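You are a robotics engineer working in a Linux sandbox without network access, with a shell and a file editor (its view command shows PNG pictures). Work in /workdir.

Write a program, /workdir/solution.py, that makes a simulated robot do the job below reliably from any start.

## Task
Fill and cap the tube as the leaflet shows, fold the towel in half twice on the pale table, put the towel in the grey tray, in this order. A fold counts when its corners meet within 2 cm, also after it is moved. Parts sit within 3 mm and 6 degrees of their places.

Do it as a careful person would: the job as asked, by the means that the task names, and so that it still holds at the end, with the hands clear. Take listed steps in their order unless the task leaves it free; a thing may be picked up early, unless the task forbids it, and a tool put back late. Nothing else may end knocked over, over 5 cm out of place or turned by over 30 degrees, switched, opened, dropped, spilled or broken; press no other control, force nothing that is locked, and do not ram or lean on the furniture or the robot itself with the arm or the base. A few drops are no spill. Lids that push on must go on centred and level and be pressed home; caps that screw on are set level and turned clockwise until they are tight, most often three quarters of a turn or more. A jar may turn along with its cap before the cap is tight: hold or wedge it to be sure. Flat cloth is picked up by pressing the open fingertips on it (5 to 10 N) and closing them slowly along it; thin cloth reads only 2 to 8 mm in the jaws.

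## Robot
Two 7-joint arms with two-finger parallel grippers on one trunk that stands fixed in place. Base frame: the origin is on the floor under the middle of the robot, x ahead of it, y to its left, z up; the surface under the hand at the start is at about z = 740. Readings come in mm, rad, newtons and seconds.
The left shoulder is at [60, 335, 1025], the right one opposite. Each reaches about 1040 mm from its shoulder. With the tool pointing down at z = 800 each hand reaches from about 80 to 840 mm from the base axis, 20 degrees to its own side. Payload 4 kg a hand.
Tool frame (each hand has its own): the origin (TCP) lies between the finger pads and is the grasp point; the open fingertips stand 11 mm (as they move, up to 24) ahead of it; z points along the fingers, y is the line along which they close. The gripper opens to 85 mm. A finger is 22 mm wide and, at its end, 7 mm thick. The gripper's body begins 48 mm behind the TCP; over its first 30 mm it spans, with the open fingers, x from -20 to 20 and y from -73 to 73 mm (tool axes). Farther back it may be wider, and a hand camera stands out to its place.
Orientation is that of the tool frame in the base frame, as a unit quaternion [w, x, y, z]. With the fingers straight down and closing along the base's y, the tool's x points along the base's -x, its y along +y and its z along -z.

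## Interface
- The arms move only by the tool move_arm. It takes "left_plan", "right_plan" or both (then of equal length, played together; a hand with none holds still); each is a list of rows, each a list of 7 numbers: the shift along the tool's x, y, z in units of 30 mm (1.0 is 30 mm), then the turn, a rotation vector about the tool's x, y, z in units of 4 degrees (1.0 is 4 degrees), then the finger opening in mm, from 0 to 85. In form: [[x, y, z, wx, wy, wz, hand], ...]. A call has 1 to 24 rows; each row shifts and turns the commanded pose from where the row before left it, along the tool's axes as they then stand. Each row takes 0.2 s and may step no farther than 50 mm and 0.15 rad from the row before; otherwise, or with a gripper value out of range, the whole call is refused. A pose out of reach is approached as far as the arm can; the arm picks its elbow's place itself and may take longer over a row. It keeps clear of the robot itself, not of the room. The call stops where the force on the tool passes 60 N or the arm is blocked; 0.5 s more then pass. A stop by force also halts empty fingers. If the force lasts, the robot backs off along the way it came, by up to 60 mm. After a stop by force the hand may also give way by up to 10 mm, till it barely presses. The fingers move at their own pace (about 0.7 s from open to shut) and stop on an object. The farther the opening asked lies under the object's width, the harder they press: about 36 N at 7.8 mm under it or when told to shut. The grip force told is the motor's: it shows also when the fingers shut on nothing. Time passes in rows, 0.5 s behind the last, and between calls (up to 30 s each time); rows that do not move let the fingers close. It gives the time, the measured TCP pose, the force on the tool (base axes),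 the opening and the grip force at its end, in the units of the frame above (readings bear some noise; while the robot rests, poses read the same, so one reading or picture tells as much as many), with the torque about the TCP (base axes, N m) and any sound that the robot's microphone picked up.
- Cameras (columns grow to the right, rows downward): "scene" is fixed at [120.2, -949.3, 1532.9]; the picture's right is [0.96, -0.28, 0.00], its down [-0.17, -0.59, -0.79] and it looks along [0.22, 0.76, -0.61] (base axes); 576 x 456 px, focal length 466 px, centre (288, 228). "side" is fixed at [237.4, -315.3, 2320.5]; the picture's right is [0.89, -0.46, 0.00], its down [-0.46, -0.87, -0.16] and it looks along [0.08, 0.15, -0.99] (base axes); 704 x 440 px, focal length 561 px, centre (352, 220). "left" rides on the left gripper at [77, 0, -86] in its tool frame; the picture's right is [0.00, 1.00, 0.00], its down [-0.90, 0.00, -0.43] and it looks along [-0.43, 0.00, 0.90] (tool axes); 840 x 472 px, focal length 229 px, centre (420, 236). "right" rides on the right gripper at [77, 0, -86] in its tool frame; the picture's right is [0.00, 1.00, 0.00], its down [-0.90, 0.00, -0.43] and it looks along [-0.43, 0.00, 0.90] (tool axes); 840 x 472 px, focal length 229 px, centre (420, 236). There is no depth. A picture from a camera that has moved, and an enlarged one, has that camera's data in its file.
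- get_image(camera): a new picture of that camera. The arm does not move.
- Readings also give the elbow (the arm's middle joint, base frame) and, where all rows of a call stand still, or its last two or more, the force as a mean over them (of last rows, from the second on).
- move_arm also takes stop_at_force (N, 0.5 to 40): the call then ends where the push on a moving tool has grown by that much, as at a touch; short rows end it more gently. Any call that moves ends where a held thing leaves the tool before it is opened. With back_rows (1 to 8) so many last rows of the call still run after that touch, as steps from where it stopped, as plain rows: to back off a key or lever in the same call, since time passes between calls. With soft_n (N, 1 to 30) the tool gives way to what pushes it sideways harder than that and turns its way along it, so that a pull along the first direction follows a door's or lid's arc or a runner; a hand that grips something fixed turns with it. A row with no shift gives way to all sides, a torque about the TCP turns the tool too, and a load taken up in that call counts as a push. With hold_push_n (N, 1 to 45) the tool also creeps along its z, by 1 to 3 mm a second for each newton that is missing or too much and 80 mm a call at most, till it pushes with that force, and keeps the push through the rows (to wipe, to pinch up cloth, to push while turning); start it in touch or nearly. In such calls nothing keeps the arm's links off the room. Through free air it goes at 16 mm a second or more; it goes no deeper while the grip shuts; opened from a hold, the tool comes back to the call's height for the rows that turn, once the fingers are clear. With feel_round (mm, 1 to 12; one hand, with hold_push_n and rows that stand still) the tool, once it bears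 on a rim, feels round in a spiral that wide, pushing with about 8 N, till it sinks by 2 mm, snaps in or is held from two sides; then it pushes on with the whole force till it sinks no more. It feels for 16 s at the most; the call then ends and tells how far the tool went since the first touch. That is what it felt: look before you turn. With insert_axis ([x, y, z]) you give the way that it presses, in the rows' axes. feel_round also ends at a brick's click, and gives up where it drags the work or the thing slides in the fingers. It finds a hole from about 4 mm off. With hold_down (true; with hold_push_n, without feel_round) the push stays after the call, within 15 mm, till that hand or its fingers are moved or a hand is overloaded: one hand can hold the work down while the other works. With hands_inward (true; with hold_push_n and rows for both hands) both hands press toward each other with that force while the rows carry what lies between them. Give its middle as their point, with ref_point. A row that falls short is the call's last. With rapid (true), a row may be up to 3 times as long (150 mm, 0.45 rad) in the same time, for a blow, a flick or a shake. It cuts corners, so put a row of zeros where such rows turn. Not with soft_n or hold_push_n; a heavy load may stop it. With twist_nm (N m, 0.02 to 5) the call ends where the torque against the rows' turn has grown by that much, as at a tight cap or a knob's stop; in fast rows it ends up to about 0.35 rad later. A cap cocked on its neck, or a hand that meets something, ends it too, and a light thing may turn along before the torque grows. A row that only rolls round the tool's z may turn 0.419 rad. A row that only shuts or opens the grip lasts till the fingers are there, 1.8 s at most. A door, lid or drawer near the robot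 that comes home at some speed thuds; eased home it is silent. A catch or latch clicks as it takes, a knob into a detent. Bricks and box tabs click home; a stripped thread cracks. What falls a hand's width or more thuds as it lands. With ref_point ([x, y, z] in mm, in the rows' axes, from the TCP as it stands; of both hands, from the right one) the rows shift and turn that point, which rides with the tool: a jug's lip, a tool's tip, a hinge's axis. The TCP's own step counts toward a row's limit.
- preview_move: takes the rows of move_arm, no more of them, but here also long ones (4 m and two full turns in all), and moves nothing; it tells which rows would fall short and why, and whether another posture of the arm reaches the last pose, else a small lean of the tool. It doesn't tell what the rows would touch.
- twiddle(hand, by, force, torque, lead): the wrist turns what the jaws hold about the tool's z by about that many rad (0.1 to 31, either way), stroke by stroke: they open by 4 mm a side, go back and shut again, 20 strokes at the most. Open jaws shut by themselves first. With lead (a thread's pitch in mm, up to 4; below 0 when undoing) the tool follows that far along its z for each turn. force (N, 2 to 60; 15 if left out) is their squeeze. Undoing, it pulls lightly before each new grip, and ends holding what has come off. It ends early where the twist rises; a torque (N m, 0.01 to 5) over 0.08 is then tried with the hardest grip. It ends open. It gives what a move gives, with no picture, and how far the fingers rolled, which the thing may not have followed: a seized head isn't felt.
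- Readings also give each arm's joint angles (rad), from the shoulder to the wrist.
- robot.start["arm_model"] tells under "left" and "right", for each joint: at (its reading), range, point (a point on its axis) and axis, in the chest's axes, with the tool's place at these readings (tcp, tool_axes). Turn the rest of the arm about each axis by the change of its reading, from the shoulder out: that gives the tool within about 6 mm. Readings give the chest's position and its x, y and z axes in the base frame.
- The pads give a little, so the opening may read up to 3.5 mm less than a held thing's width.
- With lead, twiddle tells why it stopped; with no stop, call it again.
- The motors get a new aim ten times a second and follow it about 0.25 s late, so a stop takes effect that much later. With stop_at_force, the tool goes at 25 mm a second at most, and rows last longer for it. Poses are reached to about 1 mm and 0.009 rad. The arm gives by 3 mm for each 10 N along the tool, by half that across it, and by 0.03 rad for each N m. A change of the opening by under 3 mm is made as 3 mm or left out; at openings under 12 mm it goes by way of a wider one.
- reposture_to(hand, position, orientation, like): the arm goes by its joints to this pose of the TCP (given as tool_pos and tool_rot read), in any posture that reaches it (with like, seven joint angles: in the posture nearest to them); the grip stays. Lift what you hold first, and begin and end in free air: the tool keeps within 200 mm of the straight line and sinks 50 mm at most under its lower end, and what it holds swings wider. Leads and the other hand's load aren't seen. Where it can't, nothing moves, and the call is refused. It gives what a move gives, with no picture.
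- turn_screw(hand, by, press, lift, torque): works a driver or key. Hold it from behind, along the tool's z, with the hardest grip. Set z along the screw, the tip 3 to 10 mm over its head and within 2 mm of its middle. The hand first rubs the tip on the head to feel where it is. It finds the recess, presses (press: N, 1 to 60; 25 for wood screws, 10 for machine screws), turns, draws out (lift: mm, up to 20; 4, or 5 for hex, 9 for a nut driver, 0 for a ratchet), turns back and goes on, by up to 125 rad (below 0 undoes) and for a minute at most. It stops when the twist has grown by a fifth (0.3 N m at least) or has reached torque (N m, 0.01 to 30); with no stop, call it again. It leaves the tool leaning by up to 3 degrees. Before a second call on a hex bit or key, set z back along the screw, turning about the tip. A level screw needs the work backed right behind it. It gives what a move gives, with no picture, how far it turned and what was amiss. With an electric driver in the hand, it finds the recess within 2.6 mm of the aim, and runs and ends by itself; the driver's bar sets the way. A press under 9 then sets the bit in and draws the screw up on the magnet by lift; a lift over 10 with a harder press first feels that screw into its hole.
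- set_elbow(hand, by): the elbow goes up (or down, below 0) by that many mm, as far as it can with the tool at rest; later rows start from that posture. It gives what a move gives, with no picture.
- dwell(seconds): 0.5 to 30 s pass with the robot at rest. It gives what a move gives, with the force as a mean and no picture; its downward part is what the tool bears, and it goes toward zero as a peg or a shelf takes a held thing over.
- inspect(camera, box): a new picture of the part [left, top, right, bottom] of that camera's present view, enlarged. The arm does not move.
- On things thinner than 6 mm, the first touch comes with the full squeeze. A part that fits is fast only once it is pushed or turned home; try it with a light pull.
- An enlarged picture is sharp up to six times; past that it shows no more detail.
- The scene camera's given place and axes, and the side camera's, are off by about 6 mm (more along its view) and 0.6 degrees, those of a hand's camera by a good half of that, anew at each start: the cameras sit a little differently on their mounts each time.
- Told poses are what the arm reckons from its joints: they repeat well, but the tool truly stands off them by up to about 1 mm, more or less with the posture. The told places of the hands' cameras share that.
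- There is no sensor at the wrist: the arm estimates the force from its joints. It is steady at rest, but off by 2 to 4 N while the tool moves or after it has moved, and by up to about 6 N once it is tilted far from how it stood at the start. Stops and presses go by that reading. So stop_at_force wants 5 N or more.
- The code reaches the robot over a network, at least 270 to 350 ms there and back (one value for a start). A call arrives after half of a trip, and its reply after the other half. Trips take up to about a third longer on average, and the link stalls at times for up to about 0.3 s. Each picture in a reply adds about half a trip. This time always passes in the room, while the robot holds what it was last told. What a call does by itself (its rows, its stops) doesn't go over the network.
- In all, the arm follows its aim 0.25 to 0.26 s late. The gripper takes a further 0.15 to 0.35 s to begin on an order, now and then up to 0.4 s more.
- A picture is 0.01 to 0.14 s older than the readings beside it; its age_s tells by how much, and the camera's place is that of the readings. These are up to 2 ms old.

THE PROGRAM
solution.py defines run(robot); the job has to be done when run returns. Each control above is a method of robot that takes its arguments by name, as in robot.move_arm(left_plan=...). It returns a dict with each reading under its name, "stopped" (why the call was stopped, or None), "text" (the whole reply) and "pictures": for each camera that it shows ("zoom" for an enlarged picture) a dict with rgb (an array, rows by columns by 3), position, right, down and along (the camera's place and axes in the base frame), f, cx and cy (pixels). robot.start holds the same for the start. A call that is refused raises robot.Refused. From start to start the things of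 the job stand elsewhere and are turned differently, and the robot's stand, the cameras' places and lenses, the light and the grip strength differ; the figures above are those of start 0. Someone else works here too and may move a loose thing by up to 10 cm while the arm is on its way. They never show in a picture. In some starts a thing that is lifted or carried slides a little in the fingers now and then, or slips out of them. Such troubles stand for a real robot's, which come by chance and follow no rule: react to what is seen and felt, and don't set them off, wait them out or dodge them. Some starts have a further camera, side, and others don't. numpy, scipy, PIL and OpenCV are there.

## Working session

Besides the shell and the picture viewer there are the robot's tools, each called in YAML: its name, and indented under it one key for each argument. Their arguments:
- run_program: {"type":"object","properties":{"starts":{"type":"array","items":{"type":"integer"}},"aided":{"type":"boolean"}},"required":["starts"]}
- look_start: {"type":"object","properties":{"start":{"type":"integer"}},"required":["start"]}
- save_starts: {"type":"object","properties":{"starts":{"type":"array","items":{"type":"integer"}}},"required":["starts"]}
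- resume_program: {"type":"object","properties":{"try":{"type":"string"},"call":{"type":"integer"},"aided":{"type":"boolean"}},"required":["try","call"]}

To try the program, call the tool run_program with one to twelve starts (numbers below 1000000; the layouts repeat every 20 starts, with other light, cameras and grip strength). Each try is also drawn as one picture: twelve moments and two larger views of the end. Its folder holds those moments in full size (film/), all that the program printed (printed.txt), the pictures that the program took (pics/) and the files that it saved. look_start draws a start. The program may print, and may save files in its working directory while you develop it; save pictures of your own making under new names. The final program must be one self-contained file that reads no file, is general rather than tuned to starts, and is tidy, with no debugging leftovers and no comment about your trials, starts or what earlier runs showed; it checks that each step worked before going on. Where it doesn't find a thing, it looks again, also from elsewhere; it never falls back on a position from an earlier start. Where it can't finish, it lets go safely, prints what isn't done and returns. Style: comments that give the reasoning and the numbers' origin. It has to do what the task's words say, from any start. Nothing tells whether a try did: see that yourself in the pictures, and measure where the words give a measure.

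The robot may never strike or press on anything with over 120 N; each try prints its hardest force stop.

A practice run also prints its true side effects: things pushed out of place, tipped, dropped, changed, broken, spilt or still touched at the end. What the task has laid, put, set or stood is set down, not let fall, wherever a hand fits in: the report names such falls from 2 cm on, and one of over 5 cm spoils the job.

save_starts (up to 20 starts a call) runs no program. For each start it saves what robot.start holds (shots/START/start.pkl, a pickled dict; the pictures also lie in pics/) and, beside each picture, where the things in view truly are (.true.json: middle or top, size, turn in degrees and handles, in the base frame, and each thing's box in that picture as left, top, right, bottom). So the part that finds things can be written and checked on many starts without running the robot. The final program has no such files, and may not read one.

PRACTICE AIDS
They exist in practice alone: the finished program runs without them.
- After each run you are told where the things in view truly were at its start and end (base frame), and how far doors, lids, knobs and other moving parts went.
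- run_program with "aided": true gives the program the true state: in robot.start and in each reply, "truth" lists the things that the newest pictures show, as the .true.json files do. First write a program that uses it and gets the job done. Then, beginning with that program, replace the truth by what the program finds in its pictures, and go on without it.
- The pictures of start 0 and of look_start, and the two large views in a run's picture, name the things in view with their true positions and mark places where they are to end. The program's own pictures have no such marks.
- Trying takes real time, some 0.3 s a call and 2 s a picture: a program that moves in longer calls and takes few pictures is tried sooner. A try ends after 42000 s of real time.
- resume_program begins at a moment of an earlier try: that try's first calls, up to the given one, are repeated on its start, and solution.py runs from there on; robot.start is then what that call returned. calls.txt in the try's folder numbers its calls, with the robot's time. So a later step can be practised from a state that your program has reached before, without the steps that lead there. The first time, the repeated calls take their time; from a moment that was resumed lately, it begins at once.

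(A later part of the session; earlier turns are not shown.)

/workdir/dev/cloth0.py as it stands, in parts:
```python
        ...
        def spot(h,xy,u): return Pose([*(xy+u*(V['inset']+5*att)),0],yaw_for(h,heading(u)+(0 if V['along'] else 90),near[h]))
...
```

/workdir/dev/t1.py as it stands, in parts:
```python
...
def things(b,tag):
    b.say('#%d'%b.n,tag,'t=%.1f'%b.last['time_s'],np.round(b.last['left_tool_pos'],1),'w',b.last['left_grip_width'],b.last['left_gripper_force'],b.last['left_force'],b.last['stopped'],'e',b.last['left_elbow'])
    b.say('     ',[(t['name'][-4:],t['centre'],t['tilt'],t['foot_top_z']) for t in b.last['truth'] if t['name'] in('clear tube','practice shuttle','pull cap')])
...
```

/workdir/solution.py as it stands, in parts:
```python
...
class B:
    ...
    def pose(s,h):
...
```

```bash
mkdir -p /workdir/src; cd /workdir
cat > src/a_geom.py <<'E'
"""Fills and caps the shuttle tube, folds the towel twice and lays it in the tray.

Lengths are in mm and angles in degrees, in the base frame unless said otherwise.
"""
from functools import cached_property

import cv2
import numpy as np
from scipy import ndimage
from scipy.optimize import least_squares
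from scipy.spatial.transform import Rotation

HANDS = ("left", "right")
UP = np.array([0.0, 0.0, 1.0])
DOWN = np.diag([-1.0, 1.0, -1.0])  # tool axes with the fingers down, closing along y
TABLE = 740.0


class Failed(Exception):
    """A step that could not be done, even when tried again."""


# ---------------------------------------------------------------- geometry

def length(v):
    return float(np.linalg.norm(v))


def unit(v):
    return np.asarray(v, float) / max(length(v), 1e-9)


def heading(v):
    return float(np.degrees(np.arctan2(v[1], v[0])))


def toward(angle):
    return np.array([np.cos(np.radians(angle)), np.sin(np.radians(angle))])


def at(xy, z):
    return np.array([xy[0], xy[1], z], float)


def turn(vector):
    """The matrix of a rotation vector given in degrees."""
    return Rotation.from_rotvec(np.radians(vector)).as_matrix()


def angle_between(a, b):
    return float(np.degrees(np.arccos(np.clip(unit(a) @ unit(b), -1, 1))))


def swing(a, b):
    """The least rotation that takes direction a to direction b."""
    return turn(unit(np.cross(a, b)) * angle_between(a, b))


class Pose:
    """A tool pose. yaw turns the down-pointing hand about the vertical and is not wrapped,
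    as the wrist has end stops. lean is level, and tells where the fingers point and how far."""

    def __init__(self, p, yaw, lean=(0, 0)):
        self.p, self.yaw, self.lean = np.array(p, float), float(yaw), np.array(lean, float)

    @classmethod
    def of(cls, p, axes, near_yaw):
        lean = unit(axes[:2, 2]) * angle_between(axes[:, 2], -UP)
        yaw = heading(-(swing(axes[:, 2], -UP) @ axes)[:, 0])
        return cls(p, yaw + 360 * round((near_yaw - yaw) / 360), lean)

    @cached_property
    def axes(self):
        return turn([self.lean[1], -self.lean[0], 0]) @ turn([0, 0, self.yaw]) @ DOWN

    def but(self, p=None, z=None, by=(0, 0, 0), yaw=None, lean=None):
        q = self.p.copy()
        if p is not None:
            q[:len(p)] = p
        if z is not None:
            q[2] = z
        q[:len(by)] += by
        return Pose(q, self.yaw if yaw is None else yaw, self.lean if lean is None else lean)

    def mix(self, other, t):
        return Pose(self.p + t * (other.p - self.p), self.yaw + t * (other.yaw - self.yaw),
                    self.lean + t * (other.lean - self.lean))

    def to_base(self, points):
        return self.p + np.asarray(points) @ self.axes.T

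    def to_tool(self, points):
        return (np.asarray(points) - self.p) @ self.axes


def finger_reach(opening):
    """How far the fingertips stand ahead of the TCP. They swing on 57 mm links, from the
    stated 11 mm when open to 24 mm when shut."""
    return 24 - 57 * (0.9956 - np.sqrt(1 - (opening / 114 - 0.094) ** 2))

E
cat > src/b_view.py <<'E'

# ---------------------------------------------------------------- pictures

class View:
    """A picture with its camera. mount corrects the camera's told place (three shifts and
    three turns in its own axes)."""

    def __init__(self, picture, mount=np.zeros(6)):
        self.picture = picture
        self.rgb = np.asarray(picture["rgb"])
        self.f, self.centre = picture["f"], np.array([picture["cx"], picture["cy"]], float)
        self.remount(mount)

    def remount(self, mount):
        told = np.array([self.picture[k] for k in ("right", "down", "along")], float).T
        self.eye = np.array(self.picture["position"], float) + told @ mount[:3]
        self.axes = told @ turn(mount[3:])

    # Ratios of colours hardly change with shade or exposure. The added 8 grey levels keep
    # the grain of dark pixels out of them.
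    @cached_property
    def logs(self):
        return np.log(cv2.GaussianBlur(self.rgb.astype(np.float32), (0, 0), 0.8) + 8)

    @cached_property
    def blue(self):
        """High on the cap, and higher on corks and clear plastic than on any wood."""
        return self.logs[..., 2] - self.logs[..., 0]

    @cached_property
    def yellow(self):
        """High on the shuttles' skirts alone."""
        return 2 * self.logs[..., 1] - self.logs[..., 0] - self.logs[..., 2]

    def pixels(self, points):
        local = (np.asarray(points, float) - self.eye) @ self.axes
        return self.centre + self.f * local[..., :2] / np.maximum(local[..., 2:], 1e-3)

    def on_level(self, pixels, z):
        """Where the rays through these pixels meet the height z."""
        flat = (np.asarray(pixels, float) - self.centre) / self.f
        rays = flat @ self.axes[:, :2].T + self.axes[:, 2]
        return self.eye + rays * (z - self.eye[2]) / rays[..., 2:]

    @staticmethod
    def read(image, pixels, outside=np.nan):
        grid = np.clip(pixels - 0.5, -9, 9999).astype(np.float32)
        return cv2.remap(image, grid[..., 0], grid[..., 1], cv2.INTER_LINEAR,
                         borderValue=(outside,) * 3)

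    def plan(self, image, z, low, high, outside=np.nan):
        """The image as a map of the level z, 1 mm a cell; [i, j] lies at low + (i, j)."""
        x, y = np.meshgrid(np.arange(low[0], high[0]), np.arange(low[1], high[1]), indexing="ij")
        return self.read(image, self.pixels(np.stack([x, y, np.full(x.shape, z)], -1)), outside)


class Ring:
    """A circle that shows in one channel of a picture, as a step down from its inside to its
    outside or, with a width, as a bright line. Only the part within `arc` degrees of the
    direction `side` is used."""

    def __init__(self, view, channel, centre, axis, radius, width=0, side=(1, 0.3, 0), arc=180):
        self.view, self.channel, self.width = view, channel, width
        axis = unit(axis)
        first = unit(side - (side @ axis) * axis + 1e-6)
        angles = np.radians(np.linspace(-arc, arc, 72, endpoint=False))[:, None]
        self.outward = np.cos(angles) * first + np.sin(angles) * np.cross(axis, first)
        self.points = centre + radius * self.outward

    def find_edges(self, reach):
        """The points in the picture, up to `reach` mm off the ring, that look most like it."""
        middle = self.view.pixels(self.points)
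        along = np.gradient(middle, axis=0)
        normal = along[:, ::-1] * [1, -1] / np.linalg.norm(along, axis=1, keepdims=True)
        normal *= np.sign(((self.view.pixels(self.points + self.outward) - middle) * normal).sum())
        scale = self.view.f / ((self.points - self.view.eye) @ self.view.axes[:, 2])  # px per mm
        gap = max(self.width, 1.0, 1.2 / scale.mean())
        offsets = np.linspace(-reach, reach, 41)
        inside, on, outside = (
            self.view.read(getattr(self.view, self.channel), middle[:, None]
                           + (offsets + shift)[None, :, None] * (scale[:, None] * normal)[:, None])
            for shift in (-gap, 0, gap))
        answer = np.nan_to_num(on - np.maximum(inside, outside) if self.width else inside - outside)
        best = answer.argmax(axis=1)
        self.strength = np.where((best > 0) & (best < 40), answer.max(axis=1), 0)
        self.usable = self.strength > max(0.3 * np.median(self.strength), 0.01)
        self.found = middle + (offsets[best] * scale)[:, None] * normal
        self.normal = normal / scale[:, None]

    def misfit(self, ring):
        """How far (mm) the edges found for this ring lie from another one."""
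        return ((ring.view.pixels(ring.points) - self.found) * self.normal).sum(axis=1)[self.usable]


def fit_rings(rings_of, guess, spread, reaches=(6, 3, 2)):
    """Fits the figures of a model, rings_of(figures), to the edges in its pictures. Each figure
    is held to its guess by its spread. Returns them and the share of the rings that was seen."""
    guess = np.array(guess, float)
    figures = guess.copy()
    for reach in reaches:
        seen = rings_of(figures)
        for ring in seen:
            ring.find_edges(reach)

        def misfit(trial):
            off = np.concatenate([a.misfit(b) for a, b in zip(seen, rings_of(trial))])
            # The logarithm lets stray edges go; neighbouring points err alike, hence the third.
            soft = np.sign(off) * np.sqrt(np.log1p((off / (0.25 * reach)) ** 2))
            return np.concatenate([soft / 3, (trial - guess) / spread])

        figures = least_squares(misfit, figures, x_scale=spread, max_nfev=15).x
    shares = [np.sum(abs(a.misfit(b)) < 0.8) / len(a.points) for a, b in zip(seen, rings_of(figures))]
    return figures, np.array(shares)

E
cat > dev/tv.py <<'E'
import sys,glob,pickle,json
exec(open('/workdir/src/a_geom.py').read()+open('/workdir/src/b_view.py').read())
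def load(f):
    f=f.replace('.png','').replace('.pkl','')
    p=pickle.load(open(f+'.pkl','rb')); p['rgb']=cv2.imread(f+'.png')[...,::-1].copy(); return p
def draw(view,rings,k=2):
    im=cv2.resize(view.rgb,None,fx=k,fy=k,interpolation=cv2.INTER_CUBIC)
    for r in rings:
        if r.view is view:
            for u in view.pixels(r.points)*k: cv2.circle(im,(int(u[0]),int(u[1])),1,(255,0,255),-1)
    return im
E
python3 - <<'E'
exec(open('/workdir/dev/tv.py').read())
o=[]
for f in ['009_start0/004_survey','009_start1/004_survey','009_start16/004_survey','009_start4/004_survey','009_start2/004_survey','009_start14/004_survey']:
    v=View(load('/workdir/runs/'+f+'_left'))
    g=lambda c,a,b: cv2.cvtColor(np.clip((c-a)*255/(b-a),0,255).astype(np.uint8),cv2.COLOR_GRAY2RGB)[40:300,250:560]
    o.append(np.vstack([v.rgb[40:300,250:560],g(v.yellow,-.4,1.6),g(v.blue,-1.2,.8)]))
    T=v.picture['truth']
    def val(P): u=v.pixels(P).astype(int); return '%.2f/%.2f'%(v.yellow[u[1]-1:u[1]+2,u[0]-1:u[0]+2].mean(),v.blue[u[1]-1:u[1]+2,u[0]-1:u[0]+2].mean())
    B=[t for t in T if t['name']=='shuttle board'][0]['centre']; C=[t for t in T if t['name']=='pull cap'][0]['centre']
    print(f,'board',val(np.array(B)+[-50,0,0]),'table',val(np.array(B)+[0,-150,0]),'cap',val(np.array(C)+[20,20,0]),'corks',[val(at(t['centre'],822)) for t in T if 'prac' in t['name']],'skirt',[val(at(t['centre'],755)+[0,-26,0]) for t in T if 'prac' in t['name']])
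cv2.imwrite('/workdir/view/a.png',np.hstack(o)[...,::-1])
E
```

```text
009_start0/004_survey board 0.10/-0.79 table 0.10/-0.39 cap -0.12/0.52 corks ['0.01/-0.11', '0.02/-0.15', '0.04/-0.28', '0.01/-0.11'] skirt ['1.33/-1.52', '1.28/-1.50', '1.20/-1.48', '1.40/-1.55']
009_start1/004_survey board 0.10/-0.58 table 0.11/-0.23 cap -0.09/0.76 corks ['0.02/-0.02', '0.03/-0.04', '0.08/-0.15', '0.02/0.01'] skirt ['1.15/-1.21', '1.10/-1.17', '1.25/-1.26', '1.25/-1.25']
009_start16/004_survey board 0.13/-0.70 table 0.17/-0.39 cap -0.09/0.65 corks ['0.08/-0.16', '0.10/-0.23', '0.10/-0.24', '0.07/-0.13'] skirt ['0.95/-1.15', '1.28/-1.36', '1.01/-1.21', '1.52/-1.55']
009_start4/004_survey board 0.10/-0.75 table 0.03/-0.11 cap -0.11/0.50 corks ['0.04/-0.17', '0.05/-0.16', '0.11/-0.27', '0.05/-0.17'] skirt ['1.14/-1.26', '1.37/-1.51', '1.35/-1.49', '0.04/-0.13']
009_start2/004_survey board 0.18/-0.83 table 0.17/-0.39 cap -0.09/0.36 corks ['0.08/-0.21', '0.09/-0.29', '0.09/-0.28', '0.07/-0.14'] skirt ['1.44/-1.66', '1.45/-1.68', '1.42/-1.65', '1.53/-1.70']
009_start14/004_survey board 0.10/-0.63 table 0.12/-0.29 cap -0.07/0.71 corks ['0.05/-0.06', '0.06/-0.09', '0.08/-0.13', '0.05/-0.05'] skirt ['1.31/-1.33', '1.16/-1.20', '1.22/-1.29', '1.34/-1.37']
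```

View /workdir/view/a.png

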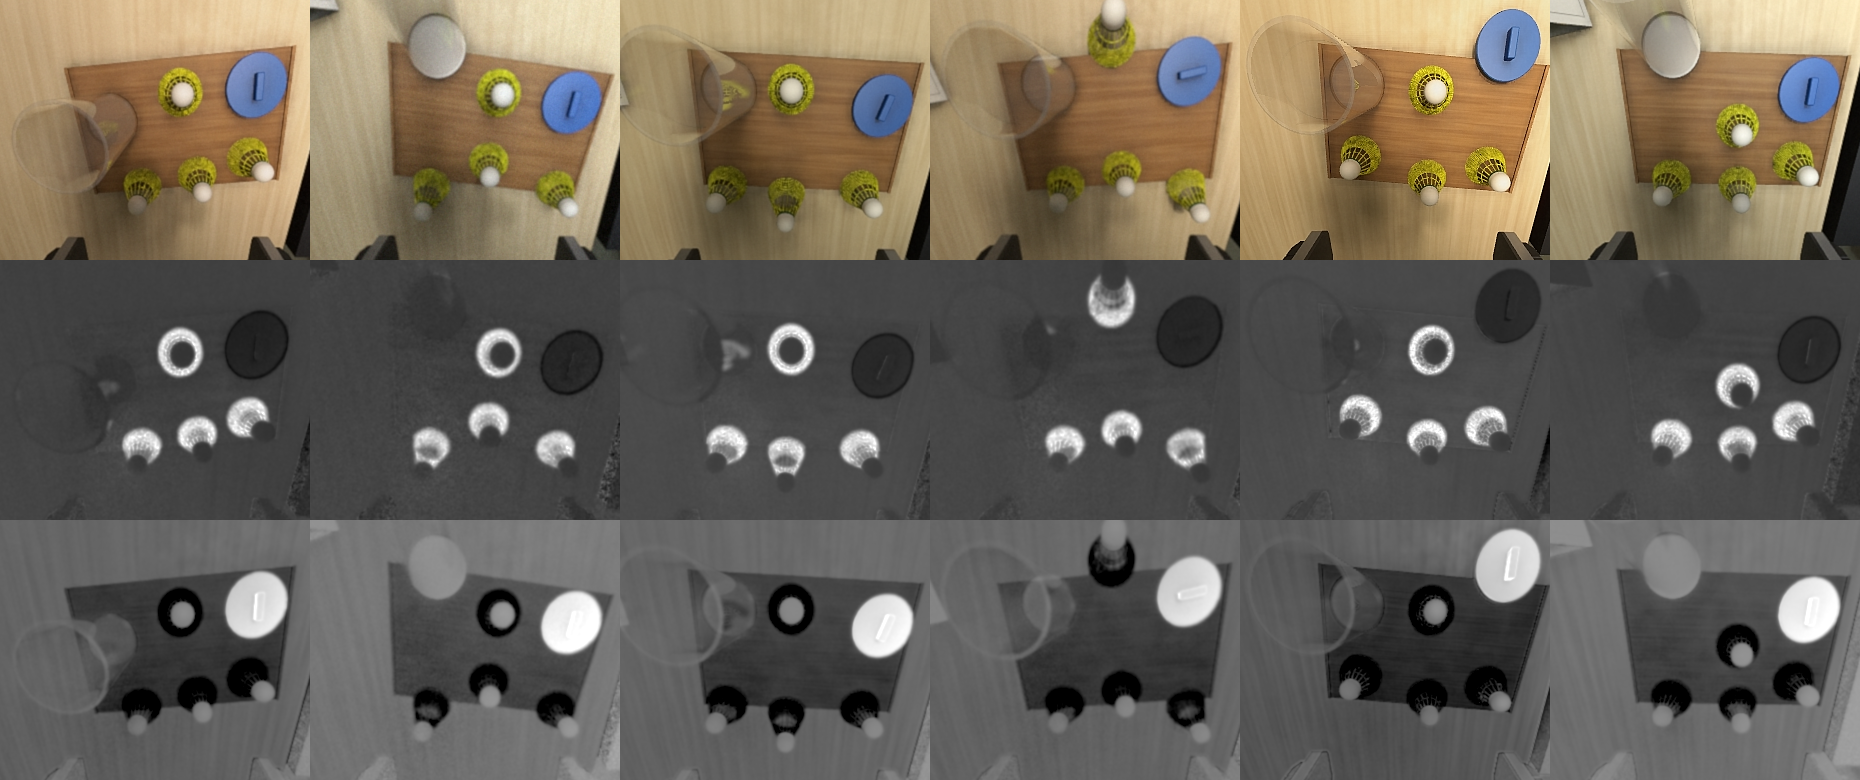

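```bash
cd /workdir; python3 - <<'E'
s=open('src/b_view.py').read()
s=s.replace('''        return 2 * self.logs[..., 1] - self.logs[..., 0] - self.logs[..., 2]
''','''        red, green, blue = np.moveaxis(self.logs, -1, 0)
        return green - blue - abs(green - red)
''')
open('src/b_view.py','w').write(s)
E
cat > src/c_parts.py <<'E'

# ---------------------------------------------------------------- tube, shuttles and cap

BOARD = TABLE + 8  # the top of the board that the parts stand on
PARTS_LOW, PARTS_HIGH = np.array([150, -60]), np.array([720, 520])  # where parts are looked for


class Part:
    """A round thing, given by the middle of its foot and its axis. Parts that stand half off
    the board lean by up to 15 degrees. Sizes were measured in enlarged pictures."""

    def __init__(self, foot, axis=UP):
        self.foot, self.axis, self.seen = np.array(foot, float), unit(axis), 0.0

    @property
    def top(self):
        return self.foot + self.HEIGHT * self.axis

    @property
    def tilt(self):
        return angle_between(self.axis, UP)

    def fitted(self, views, height_spread=3.0, reaches=(7, 4, 2)):
        """This part, shifted and tilted till its rings lie on the edges in the views."""
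        def part(figures):
            return type(self)(self.foot + figures[:3], turn([*figures[3:], 0]) @ self.axis)

        figures, shares = fit_rings(lambda f: [r for v in views for r in part(f).rings(v)],
                                    np.zeros(5), [10, 10, height_spread, *self.TILT_SPREAD], reaches)
        result = part(figures)
        result.shares = shares.reshape(len(views), -1).mean(axis=0)
        result.seen = result.shares.min()
        return result

    def near_side(self, view):
        """The direction across the axis toward the camera, and half the arc of the foot that
        the thing's own body leaves in view."""
        return view.eye - self.foot, 180 if angle_between(view.eye - self.top, self.axis) < 8 else 100


class Shuttle(Part):
    HEIGHT, RADIUS, CORK = 72.3, 31.5, 12.7  # the top is the middle of the cork's dome
    TILT_SPREAD = (8, 8)

    def rings(self, view):
        side, arc = self.near_side(view)
        return [Ring(view, "yellow", self.foot, self.axis, self.RADIUS, side=side, arc=arc),
                Ring(view, "blue", self.top, view.eye - self.top, self.CORK, side=self.axis, arc=min(arc, 180) )]


class Tube(Part):
    HEIGHT, RADIUS, WALL = 179.0, 37.5, 2.5
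    TILT_SPREAD = (8, 8)

    def rings(self, view):
        side, arc = self.near_side(view)
        return [Ring(view, "blue", self.top, self.axis, self.RADIUS - self.WALL / 2, width=self.WALL),
                Ring(view, "blue", self.foot + 2 * self.axis, self.axis, self.RADIUS, side=side, arc=arc)]


def ring_response(plan, inner, outer):
    """At each cell of a map: the mean over the inner band of radii less that over the outer."""
    r = np.hypot(*np.ogrid[-outer[1]:outer[1] + 1, -outer[1]:outer[1] + 1])
    bands = [(r >= a) & (r <= b) for a, b in (inner, outer)]
    return cv2.filter2D(np.nan_to_num(plan, nan=np.nanmedian(plan)), -1,
                        (bands[0] / bands[0].sum() - bands[1] / bands[1].sum()).astype(np.float32))


def best_near(response, spot, radius):
    """The highest cell of a map of the parts' area within radius of a spot, and its value."""
    x, y = np.ogrid[PARTS_LOW[0]:PARTS_HIGH[0], PARTS_LOW[1]:PARTS_HIGH[1]]
    near = np.where(np.hypot(x - spot[0], y - spot[1]) <= radius, response, -np.inf)
    return PARTS_LOW + np.unravel_index(near.argmax(), near.shape), near.max()


def find_shuttles(view):
    """Yellow discs at the height of the board, each with a cork above it."""
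    skirts = ring_response(view.plan(np.clip(view.yellow, 0.3, 0.9), BOARD + 2, PARTS_LOW, PARTS_HIGH), (24, 31), (33, 40))
    corks = ring_response(view.plan(view.blue, BOARD + Shuttle.HEIGHT, PARTS_LOW, PARTS_HIGH), (0, 12), (14, 18))
    found = []
    for cell in np.argwhere((skirts == ndimage.maximum_filter(skirts, 61)) & (skirts > 0.25)):
        foot = at(PARTS_LOW + cell, BOARD)
        cork, _ = best_near(corks, foot, 22)
        found.append(Shuttle(foot, at(cork, BOARD + Shuttle.HEIGHT) - foot))
    return found


def find_tube(views):
    """The rim is a faint bluish line. Lines are clipped to its strength, so that only a whole
    ring scores, and not the crisp edges of other things."""
    rims = feet = 0
    for view in views:
        level = view.plan(view.blue, BOARD + Tube.HEIGHT - 2, PARTS_LOW, PARTS_HIGH)
        level = cv2.GaussianBlur(np.nan_to_num(level), (0, 0), 1)
        lines = cv2.morphologyEx(level, cv2.MORPH_TOPHAT, np.ones((9, 9), np.uint8))
        rims = rims + ring_response(np.minimum(lines, 0.06), (35, 38), (41, 46))
        feet = feet + ring_response(view.plan(view.blue, BOARD + 2, PARTS_LOW, PARTS_HIGH), (30, 36), (39, 44))
    rim, score = best_near(rims / len(views), PARTS_LOW, 2000)
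    foot, _ = best_near(feet, rim, 45)
    tube = Tube(at(foot, BOARD), at(rim - foot, Tube.HEIGHT)); tube.score=score
    return tube
E
sed -i "s#open('/workdir/src/b_view.py').read())#open('/workdir/src/b_view.py').read()+open('/workdir/src/c_parts.py').read())#" dev/tv.py
cat > dev/q1.py <<'E'
exec(open('/workdir/dev/tv.py').read())
import time
o=[]
for s in (0,1,2,4,14,16):
    fs=sorted(glob.glob(f'/workdir/runs/009_start{s}/0*_survey_left.png')+glob.glob(f'/workdir/runs/009_start{s}/0*_rim_left.png'))
    for f in fs:
        v=View(load(f)); T=v.picture['truth']; t0=time.time()
        S=[x.fitted([v],0.3) for x in find_shuttles(v)]; t=find_tube([v]); sc=t.score; t=t.fitted([v],.3)
        def err(p,name):
            c=p.foot+p.axis*(42.5 if name!='clear tube' else 89.5)
            q=min([x for x in T if x['name']==name],key=lambda x:length(np.array(x['centre'])-c))
            return '%s t%.0f/%d %s'%((c-q['centre'])[:2].round(1),p.tilt,q['tilt'],p.shares.round(1))
        print(s,f[-19:-9],'T %.3f'%sc,err(t,'clear tube'),'|',*[err(x,'practice shuttle') for x in S],'%.1fs'%(time.time()-t0))
E
python3 dev/q1.py
```

```text
0 002_survey T 0.025 [ 1.8 -2.6] t1/0 [0.6 0.8] | [-1.5 -0.2] t0/0 [0.9 0.8] [-0.4 -0.3] t0/0 [0.9 0.8] [-0.2 -3.1] t1/0 [0.8 0.7] [ 1.8 -1.3] t0/0 [0.7 0.8] 0.6s
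0 004_survey T 0.034 [ 3.2 -0.3] t1/0 [0.8 0.6] | [0.2 1.5] t1/0 [0.9 1. ] [1.2 2.1] t1/0 [0.9 1. ] [ 1.9 -0.7] t1/0 [0.9 0.4] [3.6 0.6] t2/0 [0.6 0.5] 0.5s
0 006_survey T 0.039 [-1.2 -0.1] t2/0 [0.7 0.4] | [-0.2  1.4] t1/0 [0.7 0.9] [-0.3  1.2] t1/0 [0.8 0.9] [-0.4 -0.6] t0/0 [0.9 0.8] [1.7 0.5] t1/0 [0.8 1. ] 0.5s
0 t0/008_rim T 0.049 [1.2 0.1] t0/0 [1.  0.5] | [-0.4  1.9] t2/0 [0.8 0.8] [-0.2  1.9] t0/0 [0.6 0.8] [-0.7 -0.1] t1/0 [0.9 1. ] [1.3 0.8] t1/0 [0.9 0.9] 0.5s
0 t0/009_rim T 0.048 [1.2 0.1] t0/0 [0.9 0.5] | [-0.   1.7] t1/0 [0.9 0.9] [0.  1.9] t0/0 [0.9 1. ] [-0.2 -0. ] t1/0 [0.9 1. ] [1.6 0.8] t1/0 [0.9 1. ] 0.5s
0 t0/011_rim T 0.047 [ 0.7 -1.9] t0/0 [0.9 0.5] | [-1.4 -0.1] t0/0 [0.9 0.9] [-1.3 -2.5] t0/0 [0.9 0.8] [ 0.8 -0.6] t0/0 [0.8 1. ] 0.6s
1 002_survey T 0.021 [ 112.1 -163.3] t8/12 [0.1 0.2] | [ 2.  -1.9] t1/0 [0.7 0.9] [ 1.2 -1.8] t3/0 [0.7 0.3] [ 2.1 -0.6] t0/0 [0.9 0.8] [  4.9 -20. ] t15/12 [0.7 0.4] 0.6s
1 004_survey T 0.013 [-287.   416.2] t11/12 [0.2 0.2] | [-1.2  2.2] t2/0 [0.7 0.9] [-1.2  0.5] t1/0 [0.8 0.4] [-1.  2.] t1/0 [0.8 0.6] [-0.2  0.6] t10/12 [0.6 0.9] 0.7s
1 006_survey T 0.013 [-320.5  320.6] t11/12 [0.3 0.2] | [-2.5 -1.1] t8/0 [0.5 0.5] [-0.6  2.4] t1/0 [0.7 0.8] [-1.2  2.6] t2/0 [0.6 0.9] [0.7 0.8] t8/12 [0.5 0.7] 0.6s
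1 t1/008_rim T 0.014 [247.7 248.7] t14/12 [0.2 0.2] | [-0.7  2.7] t1/0 [0.9 0.9] [-0.8  2.6] t1/0 [0.8 0.9] [0.6 0.1] t11/12 [0.4 0.9] 0.5s
1 t1/009_rim T 0.012 [-54.4  50.1] t10/12 [0.3 0.1] | [-0.3  2.2] t1/0 [1. 1.] [ 0.3 -0.6] t8/0 [0.9 0.2] [-7. -3.] t10/12 [0.6 0. ] 0.5s
1 t1/011_rim T 0.015 [123.5 138.1] t6/12 [0.3 0.4] | [ 3.7 -4.7] t11/0 [0.4 0. ] [ 1.9 -1.3] t0/0 [0.9 0.9] [ 1.2 -1.4] t0/0 [0.9 0.9] [ 2.3 -2.7] t10/12 [0.5 0.9] 0.6s
2 002_survey T 0.020 [-0.1  2.7] t1/0 [0.7 0.7] | [-3.6  6.1] t1/0 [0.8 0.9] [-2.3  4.7] t1/0 [0.9 0.8] [-2.4  5.5] t2/0 [0.5 0.9] [-0.5  5. ] t1/0 [0.5 0.9] 0.5s
2 004_survey T 0.031 [-1.4 -3.1] t1/0 [0.8 0.4] | [-6.   0.3] t1/0 [0.8 0.9] [-3.4 -1.1] t2/0 [0.8 0.5] [-4.1 -0.7] t1/0 [0.7 0.9] [-2.9 -1.3] t1/0 [0.5 0.9] 0.5s
2 006_survey T 0.033 [-5.4 -0.7] t3/0 [0.8 0.3] | [-6.7  0.7] t1/0 [0.6 0.8] [-5.  -0.7] t0/0 [0.8 1. ] [-5.   0.3] t1/0 [0.7 0.8] [-3.  -0.9] t1/0 [0.6 0.8] 0.5s
2 t2/008_rim T 0.046 [-3.1 -0.6] t2/0 [0.9 0.4] | [-6.7  1.8] t0/0 [0.5 0.8] [-5.3 -0. ] t0/0 [0.7 1. ] [-3.2 -0.8] t4/0 [0.7 0.3] 0.5s
2 t2/009_rim T 0.047 [-2.1 -1.4] t1/0 [0.9 0.5] | [-6.3  1.2] t2/0 [0.8 0.9] [-4.9 -0.4] t0/0 [0.9 1. ] [-2.5 -1.2] t4/0 [0.7 0.4] 0.5s
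2 t2/011_rim T 0.039 [-0.4  2.1] t1/0 [0.8 0.4] | [-3.3  4.5] t1/0 [0.8 0.9] [-3.5  5.8] t0/0 [0.8 0.9] [-1.2  5.4] t1/0 [0.5 1. ] 0.5s
4 002_survey T 0.021 [0.6 1.7] t0/0 [0.4 0.7] | [-3.8  4.2] t12/12 [0.7 1. ] [-1.2  4.4] t1/0 [0.9 0.7] [-2.1  2.5] t11/11 [0.7 0.9] [0.4 4.9] t1/0 [0.8 0.7] 0.8s
4 004_survey T 0.031 [-0.2 -2.3] t1/0 [0.8 0.5] | [-4.7  0.1] t12/12 [0.7 0.8] [-2.7  0.3] t0/0 [0.8 1. ] [-2.9 -2.2] t11/11 [0.7 0.9] [-1.1  0.3] t1/0 [0.8 0.9] 1.1s
4 006_survey T 0.037 [-4.7 -1.9] t2/0 [0.6 0.3] | [-5.  -0.1] t13/12 [0.8 0.8] [-3.8  0.4] t0/0 [0.9 1. ] [ 0.  10.5] t8/11 [0.7 0.3] [-2.2  1. ] t1/0 [0.6 1. ] 1.2s
4 t4/008_rim T 0.044 [-1.6 -0.8] t1/0 [0.7 0.4] | [-5.5  0.5] t15/12 [0.7 0.8] [-4.3  1.1] t1/0 [0.8 0.7] [4.  7.1] t11/11 [0.7 0.3] [-2.9  1.1] t1/0 [0.7 1. ] 0.9s
4 t4/009_rim T 0.044 [-1.8 -0.6] t1/0 [0.8 0.5] | [-3.6 -1. ] t11/12 [0.8 0.2] [-4.1  1.3] t1/0 [0.9 0.7] [4.5 7. ] t11/11 [0.7 0.4] [-2.8  1.3] t1/0 [0.9 1. ] 0.6s
4 t4/011_rim T 0.042 [-1.1  3.1] t0/0 [0.8 0.5] | [-3.4  5.4] t1/0 [0.9 1. ] [ 3.4 14.9] t11/11 [0.6 0.2] [-1.7  6. ] t1/0 [0.8 1. ] 0.5s
14 002_survey T 0.017 [ -34.4 -133.6] t12/12 [0.2 0.1] | [-3.9  0.2] t1/0 [0.8 0.8] [-2.6  0.7] t0/0 [0.8 1. ] [-3.6 -1. ] t2/0 [0.8 0.4] [-1.4 -0.1] t1/0 [0.7 0.7] 0.8s
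14 004_survey T 0.015 [-68. 150.] t14/12 [0.2 0.3] | [-1.6 -1.3] t1/0 [0.8 1. ] [ 0.2 -0.7] t0/0 [0.8 1. ] [ 0.1 -1.2] t1/0 [0.7 0.7] [ 1.4 -0.6] t1/0 [0.8 0.9] 0.7s
14 006_survey T 0.014 [-108.7  126.1] t13/12 [0.1 0.2] | [ 0.2 -2.6] t6/0 [0.8 0.6] [-0.1  1. ] t0/0 [0.6 0.9] [0.2 0.3] t2/0 [0.8 0.8] [1.6 0.7] t0/0 [0.5 1. ] 0.6s
14 14/008_rim T 0.016 [-8.9 36. ] t17/12 [0.2 0.7] | [ 0.4 -1.9] t7/0 [0.5 0.3] [-1.   1.8] t2/0 [0.8 0.9] [-0.3  1.2] t3/0 [0.8 0.8] [1.4 2.5] t1/0 [0.7 1. ] 0.6s
14 14/009_rim T 0.013 [-9.4 36.5] t17/12 [0.3 0.8] | [ 2.4 -6.4] t18/0 [0.5 0.3] [ 0.2 -1.6] t8/0 [0.7 0. ] [-0.4  0.8] t2/0 [1. 1.] [ 1.4 -1.2] t6/0 [0.7 0. ] 0.6s
14 14/011_rim T 0.016 [  -8.6 -145.8] t6/12 [0.2 0.2] | [ 0.5 -1.2] t13/0 [0.4 0. ] [-3.9  2.7] t1/0 [1. 1.] [-3.7  1.9] t1/0 [0.8 0.9] [-2.2  2.6] t1/0 [0.6 1. ] 0.6s
16 002_survey T 0.015 [ 8.  -3.4] t0/0 [0.5 0.7] | [1.1 3. ] t1/0 [0.7 1. ] [ 5.2 -3. ] t2/0 [0.9 0.8] [4.8 2.4] t14/12 [0.7 1. ] [7.7 0.7] t1/0 [0.6 0.7] 0.6s
16 004_survey T 0.017 [5.8 0.9] t1/0 [0.4 0.6] | [-2.3  7.1] t2/0 [0.9 1. ] [2.2 0.5] t0/0 [0.6 0.2] [2.2 5.8] t15/12 [0.6 1. ] [6.4 5.9] t2/0 [0.8 1. ] 0.7s
16 006_survey T 0.033 [4.3 1. ] t2/0 [0.4 0.3] | [-4.   7.5] t2/0 [0.7 0.9] [-0.2  1.7] t2/0 [0.9 0.7] [0.5 6. ] t15/12 [0.8 0.9] [4.5 6. ] t2/0 [0.7 1. ] 0.6s
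16 16/008_rim T 0.028 [4.1 2.5] t1/0 [0.3 0.6] | [-5.3  9.2] t6/0 [0.8 0.9] [-1.6  3.4] t3/0 [0.7 0.8] [-1.   7.8] t18/12 [0.6 0.9] 0.5s
16 16/009_rim T 0.026 [2.7 1.7] t0/0 [0.3 0.5] | [-5.5  9.2] t4/0 [0.7 0.9] [-1.5  3.1] t3/0 [0.7 0.9] [0.9 1.3] t4/12 [0.6 0.2] [3.2 8.1] t4/0 [0.8 1. ] 0.6s
16 16/011_rim T 0.019 [3.8 0.1] t1/0 [0.3 0.5] | [ 1.  -1.1] t1/0 [0.4 0.2] [1.5 5.1] t17/12 [0.7 1. ] [6.1 5.5] t3/0 [0.8 1. ] 0.9s
```

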